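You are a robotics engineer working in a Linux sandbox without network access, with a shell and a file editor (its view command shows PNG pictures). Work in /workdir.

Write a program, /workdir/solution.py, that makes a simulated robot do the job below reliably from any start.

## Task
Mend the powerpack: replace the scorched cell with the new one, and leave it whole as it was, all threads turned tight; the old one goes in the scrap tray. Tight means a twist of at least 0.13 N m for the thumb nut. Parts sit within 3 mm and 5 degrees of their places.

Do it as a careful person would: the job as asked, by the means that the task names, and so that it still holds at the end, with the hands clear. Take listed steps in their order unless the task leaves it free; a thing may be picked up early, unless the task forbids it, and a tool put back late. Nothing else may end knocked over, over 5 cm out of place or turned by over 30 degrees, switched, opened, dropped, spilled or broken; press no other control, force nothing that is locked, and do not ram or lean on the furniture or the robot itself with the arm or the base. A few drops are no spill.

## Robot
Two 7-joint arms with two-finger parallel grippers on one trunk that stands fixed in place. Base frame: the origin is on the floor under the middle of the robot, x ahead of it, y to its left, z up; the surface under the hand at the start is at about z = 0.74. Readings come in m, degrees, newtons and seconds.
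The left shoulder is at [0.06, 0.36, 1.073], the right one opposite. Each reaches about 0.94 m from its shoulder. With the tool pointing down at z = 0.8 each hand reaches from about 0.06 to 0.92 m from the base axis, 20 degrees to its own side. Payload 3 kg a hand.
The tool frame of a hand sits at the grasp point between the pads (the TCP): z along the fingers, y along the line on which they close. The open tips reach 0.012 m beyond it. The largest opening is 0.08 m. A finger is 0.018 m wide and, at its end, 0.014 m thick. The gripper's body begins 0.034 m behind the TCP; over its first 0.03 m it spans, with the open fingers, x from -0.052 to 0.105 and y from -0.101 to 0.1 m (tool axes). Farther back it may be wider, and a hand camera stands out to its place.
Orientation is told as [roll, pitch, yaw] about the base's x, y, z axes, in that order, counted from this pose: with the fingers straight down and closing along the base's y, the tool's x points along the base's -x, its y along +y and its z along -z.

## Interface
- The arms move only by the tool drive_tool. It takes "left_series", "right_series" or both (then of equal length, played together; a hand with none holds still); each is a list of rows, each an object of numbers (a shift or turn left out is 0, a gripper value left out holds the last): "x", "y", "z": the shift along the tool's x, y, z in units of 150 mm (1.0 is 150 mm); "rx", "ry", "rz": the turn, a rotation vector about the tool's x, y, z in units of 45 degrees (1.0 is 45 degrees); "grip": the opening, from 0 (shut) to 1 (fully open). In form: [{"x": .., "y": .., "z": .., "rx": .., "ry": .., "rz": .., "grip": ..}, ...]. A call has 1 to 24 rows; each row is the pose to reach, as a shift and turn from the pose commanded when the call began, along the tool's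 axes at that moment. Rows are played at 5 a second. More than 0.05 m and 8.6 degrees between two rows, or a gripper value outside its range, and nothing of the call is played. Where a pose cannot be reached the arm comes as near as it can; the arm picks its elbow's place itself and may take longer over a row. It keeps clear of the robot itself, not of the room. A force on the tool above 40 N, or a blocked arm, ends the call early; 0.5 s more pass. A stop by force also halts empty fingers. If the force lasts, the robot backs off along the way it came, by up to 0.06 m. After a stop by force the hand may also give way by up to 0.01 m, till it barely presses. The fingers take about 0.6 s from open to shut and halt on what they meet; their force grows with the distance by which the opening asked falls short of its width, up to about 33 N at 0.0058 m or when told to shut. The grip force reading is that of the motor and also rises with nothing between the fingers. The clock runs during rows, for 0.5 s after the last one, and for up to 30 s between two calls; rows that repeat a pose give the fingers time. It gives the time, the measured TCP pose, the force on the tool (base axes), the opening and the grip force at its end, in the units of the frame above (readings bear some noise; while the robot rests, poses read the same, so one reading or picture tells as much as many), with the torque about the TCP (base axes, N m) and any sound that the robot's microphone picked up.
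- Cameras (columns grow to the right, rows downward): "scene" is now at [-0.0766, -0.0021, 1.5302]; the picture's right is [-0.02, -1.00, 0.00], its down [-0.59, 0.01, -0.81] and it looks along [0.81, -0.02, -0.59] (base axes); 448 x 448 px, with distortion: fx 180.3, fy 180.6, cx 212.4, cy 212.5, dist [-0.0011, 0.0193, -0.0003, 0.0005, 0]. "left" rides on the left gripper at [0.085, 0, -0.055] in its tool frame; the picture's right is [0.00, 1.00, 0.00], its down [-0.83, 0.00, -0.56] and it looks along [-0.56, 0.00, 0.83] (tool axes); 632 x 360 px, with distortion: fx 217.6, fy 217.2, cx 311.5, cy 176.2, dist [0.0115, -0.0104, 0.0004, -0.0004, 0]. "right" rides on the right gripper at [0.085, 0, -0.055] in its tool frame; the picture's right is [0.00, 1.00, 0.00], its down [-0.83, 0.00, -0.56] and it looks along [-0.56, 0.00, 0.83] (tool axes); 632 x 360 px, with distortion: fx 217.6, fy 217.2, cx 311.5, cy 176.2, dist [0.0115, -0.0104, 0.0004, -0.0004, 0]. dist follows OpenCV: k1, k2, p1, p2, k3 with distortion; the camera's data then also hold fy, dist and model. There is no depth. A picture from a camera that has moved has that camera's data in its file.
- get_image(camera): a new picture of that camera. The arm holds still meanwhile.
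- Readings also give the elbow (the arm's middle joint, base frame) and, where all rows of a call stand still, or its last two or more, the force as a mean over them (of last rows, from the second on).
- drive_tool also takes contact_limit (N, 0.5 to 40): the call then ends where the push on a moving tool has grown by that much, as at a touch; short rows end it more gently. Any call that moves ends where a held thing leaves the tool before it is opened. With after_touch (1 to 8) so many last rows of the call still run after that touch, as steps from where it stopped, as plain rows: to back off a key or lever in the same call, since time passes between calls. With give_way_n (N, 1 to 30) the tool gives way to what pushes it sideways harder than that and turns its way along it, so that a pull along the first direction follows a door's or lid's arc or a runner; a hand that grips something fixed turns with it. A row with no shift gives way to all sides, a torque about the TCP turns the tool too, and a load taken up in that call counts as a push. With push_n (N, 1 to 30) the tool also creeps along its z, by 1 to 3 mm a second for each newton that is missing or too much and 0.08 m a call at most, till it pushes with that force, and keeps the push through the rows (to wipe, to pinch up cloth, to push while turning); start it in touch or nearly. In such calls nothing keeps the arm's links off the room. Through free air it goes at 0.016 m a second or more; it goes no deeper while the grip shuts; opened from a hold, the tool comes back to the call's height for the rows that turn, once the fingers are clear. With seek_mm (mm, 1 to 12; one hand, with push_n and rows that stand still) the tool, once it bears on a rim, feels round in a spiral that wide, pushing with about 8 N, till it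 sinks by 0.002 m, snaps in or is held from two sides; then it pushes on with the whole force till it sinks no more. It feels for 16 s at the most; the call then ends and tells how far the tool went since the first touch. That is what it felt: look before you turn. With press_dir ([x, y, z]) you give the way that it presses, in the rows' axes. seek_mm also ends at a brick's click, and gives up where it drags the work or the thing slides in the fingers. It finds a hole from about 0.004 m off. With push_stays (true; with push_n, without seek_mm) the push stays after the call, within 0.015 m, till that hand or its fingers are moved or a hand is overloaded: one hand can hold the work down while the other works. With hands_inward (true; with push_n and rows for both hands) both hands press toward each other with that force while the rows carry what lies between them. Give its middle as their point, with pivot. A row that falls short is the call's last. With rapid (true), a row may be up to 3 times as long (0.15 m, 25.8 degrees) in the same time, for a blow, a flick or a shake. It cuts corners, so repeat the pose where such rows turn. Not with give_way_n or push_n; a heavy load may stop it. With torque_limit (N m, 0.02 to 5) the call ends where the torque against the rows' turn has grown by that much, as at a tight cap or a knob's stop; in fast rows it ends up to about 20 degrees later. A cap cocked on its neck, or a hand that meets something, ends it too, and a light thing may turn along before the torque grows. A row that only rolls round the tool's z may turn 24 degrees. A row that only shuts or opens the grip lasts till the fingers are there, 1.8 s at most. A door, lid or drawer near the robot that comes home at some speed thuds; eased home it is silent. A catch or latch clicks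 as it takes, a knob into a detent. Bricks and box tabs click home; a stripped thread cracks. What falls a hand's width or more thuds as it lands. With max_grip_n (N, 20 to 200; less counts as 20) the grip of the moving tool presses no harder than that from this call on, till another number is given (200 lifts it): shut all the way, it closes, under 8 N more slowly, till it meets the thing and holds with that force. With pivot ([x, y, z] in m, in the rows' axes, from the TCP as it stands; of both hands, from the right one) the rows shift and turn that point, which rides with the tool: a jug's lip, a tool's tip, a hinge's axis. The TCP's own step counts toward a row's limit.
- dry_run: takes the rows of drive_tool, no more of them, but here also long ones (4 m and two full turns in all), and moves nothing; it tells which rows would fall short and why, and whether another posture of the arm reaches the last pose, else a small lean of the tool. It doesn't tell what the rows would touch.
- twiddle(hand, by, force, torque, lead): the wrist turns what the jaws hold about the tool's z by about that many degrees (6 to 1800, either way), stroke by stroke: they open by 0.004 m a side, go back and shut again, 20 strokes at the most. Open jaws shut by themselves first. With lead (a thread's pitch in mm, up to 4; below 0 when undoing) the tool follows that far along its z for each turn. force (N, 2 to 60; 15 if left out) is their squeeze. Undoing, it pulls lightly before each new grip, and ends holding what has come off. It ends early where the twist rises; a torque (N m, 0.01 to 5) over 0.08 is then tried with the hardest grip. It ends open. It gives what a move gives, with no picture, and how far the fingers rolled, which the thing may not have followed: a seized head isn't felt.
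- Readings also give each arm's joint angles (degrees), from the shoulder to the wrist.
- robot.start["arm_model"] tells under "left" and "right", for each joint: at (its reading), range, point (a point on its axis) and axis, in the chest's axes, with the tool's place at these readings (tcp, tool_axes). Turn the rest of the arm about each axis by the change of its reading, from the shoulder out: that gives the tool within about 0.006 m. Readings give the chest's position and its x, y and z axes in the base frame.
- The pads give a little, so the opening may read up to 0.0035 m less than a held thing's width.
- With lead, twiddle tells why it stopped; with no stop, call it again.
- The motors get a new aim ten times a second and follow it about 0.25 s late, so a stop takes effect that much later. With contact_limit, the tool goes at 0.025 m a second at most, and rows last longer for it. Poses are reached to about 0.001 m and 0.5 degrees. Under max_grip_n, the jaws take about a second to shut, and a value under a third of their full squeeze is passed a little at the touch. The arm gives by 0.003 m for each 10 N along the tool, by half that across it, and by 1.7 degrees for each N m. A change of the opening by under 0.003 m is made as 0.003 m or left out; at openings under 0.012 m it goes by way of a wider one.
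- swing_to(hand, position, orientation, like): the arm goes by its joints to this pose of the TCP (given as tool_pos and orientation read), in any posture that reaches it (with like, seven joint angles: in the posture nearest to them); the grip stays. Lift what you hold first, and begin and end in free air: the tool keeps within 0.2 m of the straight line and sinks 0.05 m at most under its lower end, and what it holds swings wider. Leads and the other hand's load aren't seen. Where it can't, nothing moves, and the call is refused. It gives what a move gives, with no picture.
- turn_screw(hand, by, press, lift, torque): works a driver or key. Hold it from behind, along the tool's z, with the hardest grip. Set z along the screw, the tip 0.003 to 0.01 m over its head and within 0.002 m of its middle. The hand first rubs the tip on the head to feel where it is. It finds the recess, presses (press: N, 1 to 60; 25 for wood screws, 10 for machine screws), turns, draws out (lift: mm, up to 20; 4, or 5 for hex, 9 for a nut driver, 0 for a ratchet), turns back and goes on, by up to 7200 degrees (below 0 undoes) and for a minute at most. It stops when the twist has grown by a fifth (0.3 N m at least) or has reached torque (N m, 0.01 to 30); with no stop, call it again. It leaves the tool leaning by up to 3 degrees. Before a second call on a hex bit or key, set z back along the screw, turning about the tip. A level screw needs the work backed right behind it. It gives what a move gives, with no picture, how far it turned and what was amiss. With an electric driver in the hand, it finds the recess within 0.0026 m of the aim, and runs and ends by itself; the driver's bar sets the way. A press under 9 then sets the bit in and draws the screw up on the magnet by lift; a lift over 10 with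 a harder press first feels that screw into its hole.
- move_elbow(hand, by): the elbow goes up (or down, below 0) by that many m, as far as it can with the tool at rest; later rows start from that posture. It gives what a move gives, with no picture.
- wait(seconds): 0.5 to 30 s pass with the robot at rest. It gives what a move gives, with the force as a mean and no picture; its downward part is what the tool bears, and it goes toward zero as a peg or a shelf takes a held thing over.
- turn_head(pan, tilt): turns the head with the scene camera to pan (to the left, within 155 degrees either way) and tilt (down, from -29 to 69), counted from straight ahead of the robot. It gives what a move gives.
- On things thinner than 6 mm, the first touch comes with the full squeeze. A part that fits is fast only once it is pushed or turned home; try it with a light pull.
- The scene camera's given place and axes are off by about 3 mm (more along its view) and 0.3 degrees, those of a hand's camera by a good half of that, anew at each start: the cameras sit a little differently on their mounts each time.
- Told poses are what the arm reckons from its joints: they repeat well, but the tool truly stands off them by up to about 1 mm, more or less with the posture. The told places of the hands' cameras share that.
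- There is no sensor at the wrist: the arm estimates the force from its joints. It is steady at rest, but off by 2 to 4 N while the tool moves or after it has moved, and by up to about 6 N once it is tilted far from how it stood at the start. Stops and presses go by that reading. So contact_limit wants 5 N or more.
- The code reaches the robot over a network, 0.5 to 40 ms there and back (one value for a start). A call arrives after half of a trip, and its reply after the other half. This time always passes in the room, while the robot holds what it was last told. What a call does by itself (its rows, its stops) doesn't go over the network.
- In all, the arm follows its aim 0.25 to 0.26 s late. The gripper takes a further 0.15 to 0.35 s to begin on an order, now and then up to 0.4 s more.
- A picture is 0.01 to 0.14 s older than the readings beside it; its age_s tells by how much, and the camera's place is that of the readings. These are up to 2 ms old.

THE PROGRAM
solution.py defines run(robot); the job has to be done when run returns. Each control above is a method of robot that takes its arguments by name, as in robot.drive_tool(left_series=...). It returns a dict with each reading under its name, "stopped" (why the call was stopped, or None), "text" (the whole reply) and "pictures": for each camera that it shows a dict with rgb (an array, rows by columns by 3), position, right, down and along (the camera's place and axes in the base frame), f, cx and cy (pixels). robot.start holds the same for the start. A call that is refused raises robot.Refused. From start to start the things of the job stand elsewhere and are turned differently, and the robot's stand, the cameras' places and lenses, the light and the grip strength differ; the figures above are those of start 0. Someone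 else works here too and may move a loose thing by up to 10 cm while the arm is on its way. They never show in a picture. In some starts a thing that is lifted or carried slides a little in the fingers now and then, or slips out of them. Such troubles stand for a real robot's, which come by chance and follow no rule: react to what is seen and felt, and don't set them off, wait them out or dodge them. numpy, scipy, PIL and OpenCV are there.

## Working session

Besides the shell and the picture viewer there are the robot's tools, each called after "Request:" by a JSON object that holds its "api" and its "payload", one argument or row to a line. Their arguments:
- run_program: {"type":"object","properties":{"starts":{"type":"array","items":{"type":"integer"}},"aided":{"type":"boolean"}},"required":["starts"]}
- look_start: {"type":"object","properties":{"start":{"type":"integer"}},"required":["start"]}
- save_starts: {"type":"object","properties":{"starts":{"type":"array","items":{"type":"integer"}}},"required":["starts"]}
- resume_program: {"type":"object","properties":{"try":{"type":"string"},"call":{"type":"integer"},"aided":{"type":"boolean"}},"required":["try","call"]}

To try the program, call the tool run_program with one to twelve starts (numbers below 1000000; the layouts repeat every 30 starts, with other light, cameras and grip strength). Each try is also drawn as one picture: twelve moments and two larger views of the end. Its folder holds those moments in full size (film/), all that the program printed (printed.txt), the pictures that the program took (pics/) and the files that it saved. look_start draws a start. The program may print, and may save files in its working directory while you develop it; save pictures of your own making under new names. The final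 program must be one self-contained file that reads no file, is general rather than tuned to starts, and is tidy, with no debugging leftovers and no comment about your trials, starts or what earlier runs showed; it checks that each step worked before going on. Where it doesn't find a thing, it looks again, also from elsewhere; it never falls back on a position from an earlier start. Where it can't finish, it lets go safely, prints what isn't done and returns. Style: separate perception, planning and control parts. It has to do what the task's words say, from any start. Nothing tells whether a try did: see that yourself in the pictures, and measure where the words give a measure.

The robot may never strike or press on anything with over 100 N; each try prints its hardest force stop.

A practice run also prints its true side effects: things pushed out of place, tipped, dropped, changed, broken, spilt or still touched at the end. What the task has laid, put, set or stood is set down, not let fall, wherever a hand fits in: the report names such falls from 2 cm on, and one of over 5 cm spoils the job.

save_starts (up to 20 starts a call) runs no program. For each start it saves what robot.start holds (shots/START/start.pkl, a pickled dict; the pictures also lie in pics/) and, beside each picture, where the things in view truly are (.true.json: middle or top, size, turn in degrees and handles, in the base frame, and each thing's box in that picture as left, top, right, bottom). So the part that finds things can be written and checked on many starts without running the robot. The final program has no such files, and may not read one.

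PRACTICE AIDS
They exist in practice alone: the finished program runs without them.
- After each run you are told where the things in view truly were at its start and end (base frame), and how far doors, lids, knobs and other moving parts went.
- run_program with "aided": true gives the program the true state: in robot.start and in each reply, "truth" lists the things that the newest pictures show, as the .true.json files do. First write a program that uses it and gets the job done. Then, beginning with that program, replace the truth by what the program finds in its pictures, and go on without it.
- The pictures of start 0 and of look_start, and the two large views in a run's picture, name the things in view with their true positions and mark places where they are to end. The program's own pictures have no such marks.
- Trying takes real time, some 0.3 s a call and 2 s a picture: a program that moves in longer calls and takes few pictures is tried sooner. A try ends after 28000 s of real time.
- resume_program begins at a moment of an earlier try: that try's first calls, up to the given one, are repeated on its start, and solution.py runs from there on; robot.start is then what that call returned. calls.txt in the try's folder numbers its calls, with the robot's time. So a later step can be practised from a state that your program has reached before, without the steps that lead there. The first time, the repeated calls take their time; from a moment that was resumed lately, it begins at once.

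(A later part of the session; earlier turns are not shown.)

```bash
cd /workdir; grep -c "" runs/054_start103/trace.txt; grep -n "PRINT" runs/054_start103/trace.txt | head -40; grep -n " rest " runs/054_*/trace.txt | head -30
```

```text
396
21: 499.1 PRINT While trying to take the second thumb nut off: the thumb nut has left the fingers.
29: 534.1 PRINT While trying to take the lid off: the lid has left the fingers.
37: 558.4 PRINT While trying to take the lid off: the lid has left the fingers.
51: 611.2 PRINT While trying to put the frame on a free place: the frame lay where the fingers could not grip it.
60: 649.7 PRINT While trying to put the thumb nut on a free place: the thumb nut lay where the fingers could not grip it.
77: 733.3 PRINT While trying to put the thumb nut on a free place: the thumb nut lay where the fingers could not grip it.
119: 976.6 PRINT While trying to put the lid on a free place: the lid lay where the fingers could not grip it.
140:1081.5 PRINT While trying to put the thumb nut on a free place: the thumb nut is not seen in one place.
254:1744.2 PRINT While trying to put the thumb nut on a free place: the thumb nut lay where the fingers could not grip it.
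289:1921.8 PRINT While trying to put the thumb nut on a free place: the thumb nut lay where the fingers could not grip it.
363:2333.9 PRINT While trying to put the thumb nut on a free place: the thumb nut lay where the fingers could not grip it.
368:2349.8 PRINT While trying to see how the work stands: the right hand did not get to its place (out of reach).
370:2350.7 PRINT While trying to see how the work stands: the right hand did not get to its place (out of reach).
372:2351.7 PRINT While trying to see how the work stands: the right hand did not get to its place (out of reach).
374:2352.4 PRINT While trying to see how the work stands: the right hand did not get to its place (out of reach).
376:2353.1 PRINT While trying to see how the work stands: the right hand did not get to its place (out of reach).
378:2353.9 PRINT While trying to see how the work stands: the right hand did not get to its place (out of reach).
383:2368.4 PRINT While trying to see how the work stands: the right hand did not get to its place (out of reach).
385:2369.4 PRINT While trying to see how the work stands: the right hand did not get to its place (out of reach).
387:2370.3 PRINT While trying to see how the work stands: the right hand did not get to its place (out of reach).
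388:2370.3 PRINT Stopped: too many tries to see how the work stands.
390:2371.0 PRINT While clearing the hands: the right hand did not get to its place (out of reach).
392:2371.8 PRINT While clearing the hands: the right hand did not get to its place (out of reach).
394:2372.5 PRINT While clearing the hands: the right hand did not get to its place (out of reach).
395:2372.5 PRINT Not done: find the thumb nut; put the scorched cell in the tray; put the new cell in; put the frame back; put the lid back; screw the first thumb nut on; screw the second thumb nut on; turn the first thumb nut down; turn the second thumb nut down; tighten the first thumb nut; tighten the second thumb nut; see that the scorched cell is still in the tray.
runs/054_start100/trace.txt:160:1500.0   #500 rest [4.1, -47.3, -25.0, 151.9, -19.0, 73.6, -8.2] [351.1 -500.4 1100.5 | 0.0 0.2 0.3]
runs/054_start101/trace.txt:163:1537.9   #522 rest [3.8, -47.7, -25.1, 152.3, -18.9, 73.4, -7.9] [349.4 -500.1 1099.6 | 0.1 -0.1 -0.2]
runs/054_start102/trace.txt:135:1374.3   #427 rest [-29.2, -43.2, 3.1, 153.0, 2.1, 69.9, -27.9] [350.2 -500.0 1100.4 | -0.2 -0.2 0.2]
runs/054_start103/trace.txt:64: 667.8   #173 rest [-10.3, -44.1, -13.4, 152.8, -9.5, 70.9, -16.7] [350.0 -499.5 1098.6 | 0.4 0.1 -0.1]
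runs/054_start103/trace.txt:69: 703.6   #188 rest [-9.9, -44.3, -13.6, 152.7, -9.8, 70.9, -16.6] [350.2 -499.8 1100.2 | 0.1 -0.1 0.1]
runs/054_start103/trace.txt:84: 767.0   #217 rest [20.8, -55.3, -37.7, 151.1, -30.6, 79.4, 3.2] [349.8 -500.4 1098.7 | 0.2 0.0 0.1]
runs/054_start103/trace.txt:88: 791.9   #228 rest [20.7, -55.2, -37.6, 151.1, -30.6, 79.3, 3.2] [350.2 -500.5 1098.9 | 0.1 0.0 0.0]
runs/054_start103/trace.txt:93: 824.8   #243 rest [21.3, -55.6, -37.8, 151.0, -30.9, 79.7, 3.6] [349.9 -500.0 1099.6 | 0.1 0.0 0.0]
runs/054_start103/trace.txt:107: 908.8   #282 rest [29.8, -61.5, -43.0, 150.1, -36.8, 84.8, 9.8] [349.1 -499.6 1099.7 | 0.2 0.1 0.0]
runs/054_start103/trace.txt:130:1022.7   #339 rest [38.9, -69.3, -47.2, 148.9, -43.4, 91.3, 16.7] [350.6 -499.8 1099.9 | 0.0 -0.1 -0.1]
runs/054_start103/trace.txt:137:1064.5   #355 rest [17.0, -53.6, -34.7, 151.4, -28.2, 78.2, 1.1] [348.4 -500.0 1101.2 | -0.2 0.0 -0.2]
runs/054_start103/trace.txt:158:1178.8   #409 rest [-5.0, -45.4, -17.7, 152.8, -13.2, 71.5, -13.5] [349.4 -499.9 1100.1 | -0.1 -0.2 0.1]
runs/054_start103/trace.txt:162:1202.8   #420 rest [-5.0, -45.3, -17.6, 152.7, -13.2, 71.5, -13.5] [349.9 -499.4 1100.0 | -0.1 -0.2 0.1]
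runs/054_start103/trace.txt:171:1260.9   #447 rest [16.7, -53.0, -34.7, 151.3, -27.7, 77.9, 0.6] [349.4 -500.1 1100.2 | 0.0 0.1 -0.1]
runs/054_start103/trace.txt:199:1421.8   #528 rest [20.8, -55.5, -37.3, 151.1, -30.7, 79.6, 3.4] [349.5 -499.5 1100.2 | -0.2 -0.1 0.1]
runs/054_start103/trace.txt:208:1486.5   #556 rest [-25.2, -43.0, -0.6, 152.9, -0.3, 70.1, -25.5] [349.8 -500.5 1100.4 | 0.1 -0.1 0.0]
runs/054_start103/trace.txt:231:1612.6   #613 rest [-32.1, -43.0, 5.4, 153.0, 4.1, 69.9, -29.7] [350.4 -500.5 1098.8 | 0.2 -0.2 0.1]
runs/054_start103/trace.txt:238:1657.7   #634 rest [2.1, -46.9, -23.6, 152.3, -17.7, 72.8, -9.1] [350.9 -500.1 1099.7 | 0.1 -0.1 -0.1]
runs/054_start103/trace.txt:244:1699.5   #653 rest [14.2, -51.4, -32.8, 151.3, -25.7, 76.9, -1.3] [350.4 -499.9 1100.4 | 0.1 0.2 0.0]
runs/054_start103/trace.txt:248:1723.8   #664 rest [14.1, -51.4, -32.7, 151.4, -25.7, 76.9, -1.3] [350.2 -499.6 1100.4 | 0.0 0.3 0.0]
runs/054_start103/trace.txt:277:1857.5   #727 rest [-3.6, -45.4, -18.9, 152.5, -13.9, 71.9, -12.8] [350.0 -499.9 1099.6 | 0.1 0.1 0.1]
runs/054_start103/trace.txt:284:1906.8   #747 rest [21.1, -55.9, -37.6, 151.0, -30.8, 80.0, 3.9] [348.5 -499.4 1100.7 | 0.1 0.0 -0.2]
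runs/054_start103/trace.txt:307:2010.8   #795 rest [0.0, -46.3, -22.0, 152.4, -16.2, 72.4, -10.6] [350.4 -500.4 1099.3 | 0.3 -0.1 0.0]
runs/054_start103/trace.txt:314:2055.8   #816 rest [35.1, -66.2, -45.8, 149.7, -41.0, 88.6, 13.7] [348.6 -500.5 1098.5 | 0.0 0.0 0.2]
runs/054_start103/trace.txt:320:2096.9   #835 rest [39.9, -70.1, -47.5, 148.7, -43.9, 92.5, 17.4] [350.1 -499.9 1100.0 | -0.1 0.2 -0.1]
runs/054_start103/trace.txt:340:2201.6   #883 rest [31.5, -63.2, -43.9, 150.1, -38.4, 85.8, 11.2] [349.1 -500.2 1099.2 | -0.1 -0.1 0.0]
runs/054_start103/trace.txt:347:2247.2   #904 rest [48.0, -79.1, -49.7, 147.7, -49.5, 100.2, 23.6] [349.7 -500.0 1100.1 | 0.1 -0.1 0.0]
runs/054_start103/trace.txt:353:2289.5   #923 rest [52.0, -83.5, -50.1, 147.2, -51.9, 104.4, 26.7] [349.1 -499.3 1099.7 | 0.0 0.0 -0.1]
runs/054_start103/trace.txt:357:2314.4   #934 rest [52.0, -83.3, -50.1, 147.2, -51.8, 104.4, 26.6] [349.3 -499.6 1099.8 | 0.0 0.1 -0.1]
runs/054_start103/trace.txt:364:2340.7   #945 rest [51.2, -82.6, -50.2, 147.2, -51.6, 103.3, 25.9] [350.7 -500.6 1099.8 | 0.2 -0.3 -0.1]
```

```bash
cd /workdir; sed -n 15,145p runs/054_start103/trace.txt | cut -c1-220
```

```text
 445.5   #69 twiddle -1080.0 0.21 -> -900.0 [0.511, 0.0678, 0.8472] [0.1, 0.3, -88.9] None
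 491.7   #72 twiddle -1080.0 0.21 -> -530.0 [0.5123, 0.0676, 0.8527] [0.0, -0.1, -98.9] it has come off its thread and is still held
 493.0   #73 take r 0.02 [-0.0 -0.0 -14.0 | 0.0 -0.0 -0.0] hand -0 261
 495.2 #76 set_down [360.0 76.0 740.0 | 0.0 0.0 180.0]
 498.0   #77 STOP drive_tool stopped in row 11 (right hand): the held thing left the tool; the commanded pose is now the measured one [0.3692, 0.0748, 0.8797] [0.6, -0.4, -0.3] 0.0
 498.0   #77 ['heard: thud']
 499.1 PRINT While trying to take the second thumb nut off: the thumb nut has left the fingers.
 506.5   #82 pack [509.7 5.0 740.0 | 0.0 0.0 87.8] lid {} true [0.509, 0.005, 0.79] yaw -92.0 tilt 0
 506.5 #82 search thumb nut
 511.8   #85 sight thumb nut True [434.7 84.4 750.2 | 0.0 -90.0 372.7] true [0.428, 0.084, 0.751] yaw -74.0 tilt 90
 518.6   #89 sight thumb nut True [434.6 85.8 750.2 | 0.0 -90.0 376.4] true [0.428, 0.084, 0.751] yaw -74.0 tilt 90
 518.6 #89 remove_lid
 529.9   #97 take r 0.0436 [-0.0 -0.0 -12.7 | 0.0 0.1 0.0] hand -0 88
 531.3 DROP lid #98 [510.2 5.3 845.6 | -0.1 -0.0 87.8] ['move', 'move_level', 'lift', 'take_off', 'remove_lid']
 534.1 PRINT While trying to take the lid off: the lid has left the fingers.
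 539.5 LANDED #104 [('t lid', [0.51, 0.005, 0.822], 0, -92.0)]
 539.5   #104 pack [509.9 4.7 740.0 | 0.0 0.0 87.7] lid {} true [0.509, 0.005, 0.79] yaw -92.0 tilt 0
 539.5 #104 remove_lid
 550.7   #110 take r 0.0436 [-0.2 -0.0 -13.0 | 0.0 -0.0 -0.0] hand 0 88
 553.7 #113 set_down [336.0 144.0 741.0 | 0.0 0.0 87.6]
 555.3 DROP lid #114 [451.9 51.2 879.0 | 0.0 0.0 87.6] ['move', 'travel', 'set_down', 'g', 'park']
 557.0   #115 ['heard: thud']
 558.4 PRINT While trying to take the lid off: the lid has left the fingers.
 562.6 LANDED #119 [('frame', [0.457, 0.015, 0.753], 149, -86.0), ('t lid', [0.422, 0.014, 0.747], 180, -86.0)]
 562.6   #119 pack [509.1 5.0 740.0 | 0.0 0.0 87.7] oxoo {} true [0.509, 0.005, 0.79] yaw -92.0 tilt 0
 562.6 #119 search lid
 568.0   #122 sight lid False [432.6 66.6 740.0 | 0.0 0.0 87.6] true [0.422, 0.014, 0.747] yaw -86.0 tilt 180
 572.2   #124 sight lid True [426.1 13.9 752.5 | -28.4 -180.8 94.3] true [0.422, 0.014, 0.747] yaw -86.0 tilt 180
 583.1   #129 sight lid True [422.3 13.4 755.0 | 0.3 -180.1 94.0] true [0.422, 0.014, 0.747] yaw -86.0 tilt 180
 583.1 #129 search frame
 588.6   #132 sight frame True [457.9 14.3 757.5 | -15.4 -178.8 94.5] true [0.457, 0.015, 0.753] yaw -86.0 tilt 149
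 592.9   #136 sight frame True [459.4 14.4 755.7 | -30.9 -180.4 94.0] true [0.457, 0.015, 0.753] yaw -86.0 tilt 149
 592.9 #136 clear_away frame
 592.9 #136 pick_up frame [0.0 0.0 0.0 | 0.0 0.0 0.0]
 592.9 #136 drag_out frame
 605.3   #141 touch 19.1 over 758.0 [455.5 14.8 777.1 | -0.1 30.0 164.9]
 611.2 PRINT While trying to put the frame on a free place: the frame lay where the fingers could not grip it.
 620.9   #149 pack [509.2 4.9 740.0 | 0.0 0.0 88.1] oxoo {} true [0.51, 0.005, 0.79] yaw -92.0 tilt 0
 620.9 #149 search frame
 626.5   #152 sight frame True [457.8 69.6 751.7 | -0.5 -178.7 93.9] true [0.458, 0.071, 0.744] yaw -86.0 tilt 180
 631.4   #156 sight frame True [460.1 70.4 746.0 | -3.0 -182.6 94.7] true [0.458, 0.071, 0.744] yaw -86.0 tilt 180
 631.4 #156 clear_away thumb nut
 631.4 #156 pick_up thumb nut [0.0 0.0 0.0 | 0.0 0.0 0.0]
 631.4 #156 drag_out thumb nut
 643.9   #161 touch 9.5 over 758.0 [428.7 84.7 767.5 | 0.0 -0.1 -0.2]
 649.7 PRINT While trying to put the thumb nut on a free place: the thumb nut lay where the fingers could not grip it.
 655.5   #168 pack [509.4 5.1 740.0 | 0.0 0.0 88.1] oxoo {} true [0.51, 0.005, 0.79] yaw -92.0 tilt 0
 655.5 #168 search thumb nut
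 661.1   #171 sight thumb nut True [643.4 169.6 753.0 | 0.0 -180.0 0.0] true [0.359, 0.003, 0.746] yaw -152.0 tilt 0
 667.8   #173 rest [-10.3, -44.1, -13.4, 152.8, -9.5, 70.9, -16.7] [350.0 -499.5 1098.6 | 0.4 0.1 -0.1]
 676.2   #177 sight thumb nut False [643.4 169.6 753.0 | 0.0 -180.0 0.0] true [0.359, 0.003, 0.746] yaw -152.0 tilt 0
 684.3   #181 sight thumb nut False [643.4 169.6 753.0 | 0.0 -180.0 0.0] 
 690.6   #183 sight thumb nut False [389.6 163.7 750.2 | 0.0 -90.0 376.4] 
 697.0   #186 sight thumb nut True [663.7 148.0 753.0 | 0.0 -180.0 0.0] true [0.359, 0.003, 0.746] yaw -152.0 tilt 0
 703.6   #188 rest [-9.9, -44.3, -13.6, 152.7, -9.8, 70.9, -16.6] [350.2 -499.8 1100.2 | 0.1 -0.1 0.1]
 712.2   #192 sight thumb nut False [663.7 148.0 753.0 | 0.0 -180.0 0.0] true [0.359, 0.003, 0.746] yaw -152.0 tilt 0
 720.4   #196 sight thumb nut False [663.7 148.0 753.0 | 0.0 -180.0 0.0] true [0.359, 0.003, 0.746] yaw -152.0 tilt 0
 727.0   #198 sight thumb nut True [570.6 -92.2 753.0 | 0.0 -180.0 0.0] true [0.359, 0.003, 0.746] yaw -152.0 tilt 0
 733.3   #201 sight thumb nut True [538.3 -180.4 750.2 | 0.0 -90.0 89.9] true [0.359, 0.003, 0.746] yaw -152.0 tilt 0
 733.3 #201 clear_away thumb nut
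 733.3 #201 pick_up thumb nut [0.0 0.0 0.0 | 0.0 0.0 0.0]
 733.3 #201 drag_out thumb nut
 733.3 PRINT While trying to put the thumb nut on a free place: the thumb nut lay where the fingers could not grip it.
 738.6   #204 pack [509.6 5.0 740.0 | 0.0 0.0 88.1] oxoo {} true [0.51, 0.005, 0.79] yaw -92.0 tilt 0
 738.6 #204 search thumb nut
 743.9   #207 sight thumb nut True [357.8 5.9 753.0 | 0.0 -180.0 0.0] true [0.359, 0.003, 0.746] yaw -152.0 tilt 0
 751.1   #211 sight thumb nut False [357.8 5.9 753.0 | 0.0 -180.0 0.0] true [0.359, 0.003, 0.746] yaw -152.0 tilt 0
 759.8   #215 sight thumb nut False [357.8 5.9 753.0 | 0.0 -180.0 0.0] true [0.359, 0.003, 0.746] yaw -152.0 tilt 0
 759.8   #215 sight thumb nut True [602.9 261.1 753.0 | 0.0 -180.0 0.0] true [0.359, 0.003, 0.746] yaw -152.0 tilt 0
 767.0   #217 rest [20.8, -55.3, -37.7, 151.1, -30.6, 79.4, 3.2] [349.8 -500.4 1098.7 | 0.2 0.0 0.1]
 775.2   #221 sight thumb nut False [602.9 261.1 753.0 | 0.0 -180.0 0.0] true [0.359, 0.003, 0.746] yaw -152.0 tilt 0
 783.9   #225 sight thumb nut False [602.9 261.1 753.0 | 0.0 -180.0 0.0] true [0.359, 0.003, 0.746] yaw -152.0 tilt 0
 790.2   #227 sight thumb nut True [537.7 272.0 750.2 | 0.0 -90.0 163.7] true [0.359, 0.003, 0.746] yaw -152.0 tilt 0
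 791.9   #228 rest [20.7, -55.2, -37.6, 151.1, -30.6, 79.3, 3.2] [350.2 -500.5 1098.9 | 0.1 0.0 0.0]
 799.8   #232 sight thumb nut False [537.7 272.0 750.2 | 0.0 -90.0 163.7] true [0.359, 0.003, 0.746] yaw -152.0 tilt 0
 808.0   #236 sight thumb nut False [537.7 272.0 750.2 | 0.0 -90.0 163.7] true [0.359, 0.003, 0.746] yaw -152.0 tilt 0
 814.6   #238 sight thumb nut False [538.3 -180.4 750.2 | 0.0 -90.0 89.9] true [0.359, 0.003, 0.746] yaw -152.0 tilt 0
 819.7   #241 sight thumb nut True [626.0 241.3 753.0 | 0.0 -180.0 0.0] 
 824.8   #243 rest [21.3, -55.6, -37.8, 151.0, -30.9, 79.7, 3.6] [349.9 -500.0 1099.6 | 0.1 0.0 0.0]
 833.7   #247 sight thumb nut False [626.0 241.3 753.0 | 0.0 -180.0 0.0] 
 842.1   #251 sight thumb nut False [626.0 241.3 753.0 | 0.0 -180.0 0.0] 
 848.0   #253 sight thumb nut True [529.8 109.8 753.0 | 0.0 -180.0 0.0] 
 857.8   #257 sight thumb nut False [529.8 109.8 753.0 | 0.0 -180.0 0.0] true [0.359, 0.003, 0.746] yaw -152.0 tilt 0
 866.0   #261 sight thumb nut False [529.8 109.8 753.0 | 0.0 -180.0 0.0] 
 866.0   #261 sight thumb nut False [538.3 -180.4 750.2 | 0.0 -90.0 89.9] 
 875.0   #265 sight thumb nut False [538.3 -180.4 750.2 | 0.0 -90.0 89.9] true [0.359, 0.003, 0.746] yaw -152.0 tilt 0
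 878.8   #268 sight thumb nut False [538.3 -180.4 750.2 | 0.0 -90.0 89.9] true [0.359, 0.003, 0.746] yaw -152.0 tilt 0
 885.6   #271 sight thumb nut False [538.3 -180.4 750.2 | 0.0 -90.0 89.9] 
 888.4   #273 sight thumb nut False [538.3 -180.4 750.2 | 0.0 -90.0 89.9] true [0.359, 0.003, 0.746] yaw -152.0 tilt 0
 891.4   #275 sight thumb nut False [538.3 -180.4 750.2 | 0.0 -90.0 89.9] true [0.359, 0.003, 0.746] yaw -152.0 tilt 0
 898.4   #278 sight thumb nut False [538.3 -180.4 750.2 | 0.0 -90.0 89.9] true [0.359, 0.003, 0.746] yaw -152.0 tilt 0
 902.9   #280 sight thumb nut True [607.2 231.3 750.2 | 0.0 -90.0 359.7] true [0.359, 0.003, 0.746] yaw -152.0 tilt 0
 908.8   #282 rest [29.8, -61.5, -43.0, 150.1, -36.8, 84.8, 9.8] [349.1 -499.6 1099.7 | 0.2 0.1 0.0]
 917.0   #286 sight thumb nut False [607.2 231.3 750.2 | 0.0 -90.0 359.7] true [0.359, 0.003, 0.746] yaw -152.0 tilt 0
 925.6   #290 sight thumb nut False [607.2 231.3 750.2 | 0.0 -90.0 359.7] true [0.359, 0.003, 0.746] yaw -152.0 tilt 0
 931.7   #292 sight thumb nut False [538.3 -180.4 750.2 | 0.0 -90.0 89.9] true [0.359, 0.003, 0.746] yaw -152.0 tilt 0
 940.6   #296 sight thumb nut False [538.3 -180.4 750.2 | 0.0 -90.0 89.9] true [0.359, 0.003, 0.746] yaw -152.0 tilt 0
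 947.6   #299 sight thumb nut False [538.3 -180.4 750.2 | 0.0 -90.0 89.9] 
 950.4   #301 sight thumb nut False [538.3 -180.4 750.2 | 0.0 -90.0 89.9] true [0.359, 0.003, 0.746] yaw -152.0 tilt 0
 957.7   #304 sight thumb nut False [538.3 -180.4 750.2 | 0.0 -90.0 89.9] true [0.359, 0.003, 0.746] yaw -152.0 tilt 0
 962.0   #306 sight thumb nut False [538.3 -180.4 750.2 | 0.0 -90.0 89.9] 
 962.0 #306 clear_away lid
 962.0 #306 pick_up lid [0.0 0.0 0.0 | 0.0 0.0 0.0]
 962.0 #306 drag_out lid
 976.6 PRINT While trying to put the lid on a free place: the lid lay where the fingers could not grip it.
 981.6   #316 pack [509.3 5.1 740.0 | 0.0 0.0 88.2] oxoo {} true [0.51, 0.005, 0.79] yaw -92.0 tilt 0
 981.6 #316 search lid
 986.8   #319 sight lid True [373.3 104.3 755.0 | -0.0 -180.0 94.9] true [0.373, 0.104, 0.747] yaw -85.0 tilt 180
 992.0   #323 sight lid True [373.4 103.7 755.0 | -0.0 -180.0 94.9] true [0.373, 0.104, 0.747] yaw -85.0 tilt 180
 992.0 #323 search thumb nut
 996.3   #326 sight thumb nut True [358.2 5.1 753.0 | 0.0 -180.0 0.0] true [0.359, 0.003, 0.746] yaw -152.0 tilt 0
1003.6   #330 sight thumb nut False [358.2 5.1 753.0 | 0.0 -180.0 0.0] true [0.359, 0.003, 0.746] yaw -152.0 tilt 0
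1011.9   #334 sight thumb nut False [358.2 5.1 753.0 | 0.0 -180.0 0.0] true [0.359, 0.003, 0.746] yaw -152.0 tilt 0
1011.9   #334 sight thumb nut False [538.3 -180.4 750.2 | 0.0 -90.0 89.9] true [0.359, 0.003, 0.746] yaw -152.0 tilt 0
1017.5   #337 sight thumb nut True [625.3 241.5 753.0 | 0.0 -180.0 0.0] 
1022.7   #339 rest [38.9, -69.3, -47.2, 148.9, -43.4, 91.3, 16.7] [350.6 -499.8 1099.9 | 0.0 -0.1 -0.1]
1031.8   #343 sight thumb nut False [625.3 241.5 753.0 | 0.0 -180.0 0.0] 
1039.7   #347 sight thumb nut False [625.3 241.5 753.0 | 0.0 -180.0 0.0] 
1046.6   #349 sight thumb nut True [529.0 110.0 753.0 | 0.0 -180.0 0.0] 
1057.2   #353 sight thumb nut True [597.4 226.7 750.2 | 0.0 -90.0 352.8] true [0.359, 0.003, 0.746] yaw -152.0 tilt 0
1057.2 #353 clear_away thumb nut
1057.2 #353 pick_up thumb nut [0.0 0.0 0.0 | 0.0 0.0 0.0]
1064.5   #355 rest [17.0, -53.6, -34.7, 151.4, -28.2, 78.2, 1.1] [348.4 -500.0 1101.2 | -0.2 0.0 -0.2]
1073.2   #359 sight thumb nut True [533.7 175.4 750.2 | 0.0 -90.0 193.3] true [0.359, 0.003, 0.746] yaw -152.0 tilt 0
1081.5   #363 sight thumb nut False [533.7 175.4 750.2 | 0.0 -90.0 193.3] true [0.359, 0.003, 0.746] yaw -152.0 tilt 0
1081.5 PRINT While trying to put the thumb nut on a free place: the thumb nut is not seen in one place.
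1097.0   #370 pack [509.5 5.1 740.0 | 0.0 0.0 88.1] oxoo {} true [0.51, 0.005, 0.79] yaw -92.0 tilt 0
1097.0 #370 search thumb nut
1102.0   #373 sight thumb nut False [533.7 175.4 750.2 | 0.0 -90.0 193.3] true [0.359, 0.003, 0.746] yaw -152.0 tilt 0
1106.4   #375 sight thumb nut False [533.7 175.4 750.2 | 0.0 -90.0 193.3] true [0.359, 0.003, 0.746] yaw -152.0 tilt 0
1113.4   #378 sight thumb nut True [357.1 1.2 753.0 | 0.0 -180.0 0.0] true [0.359, 0.003, 0.746] yaw -152.0 tilt 0
```

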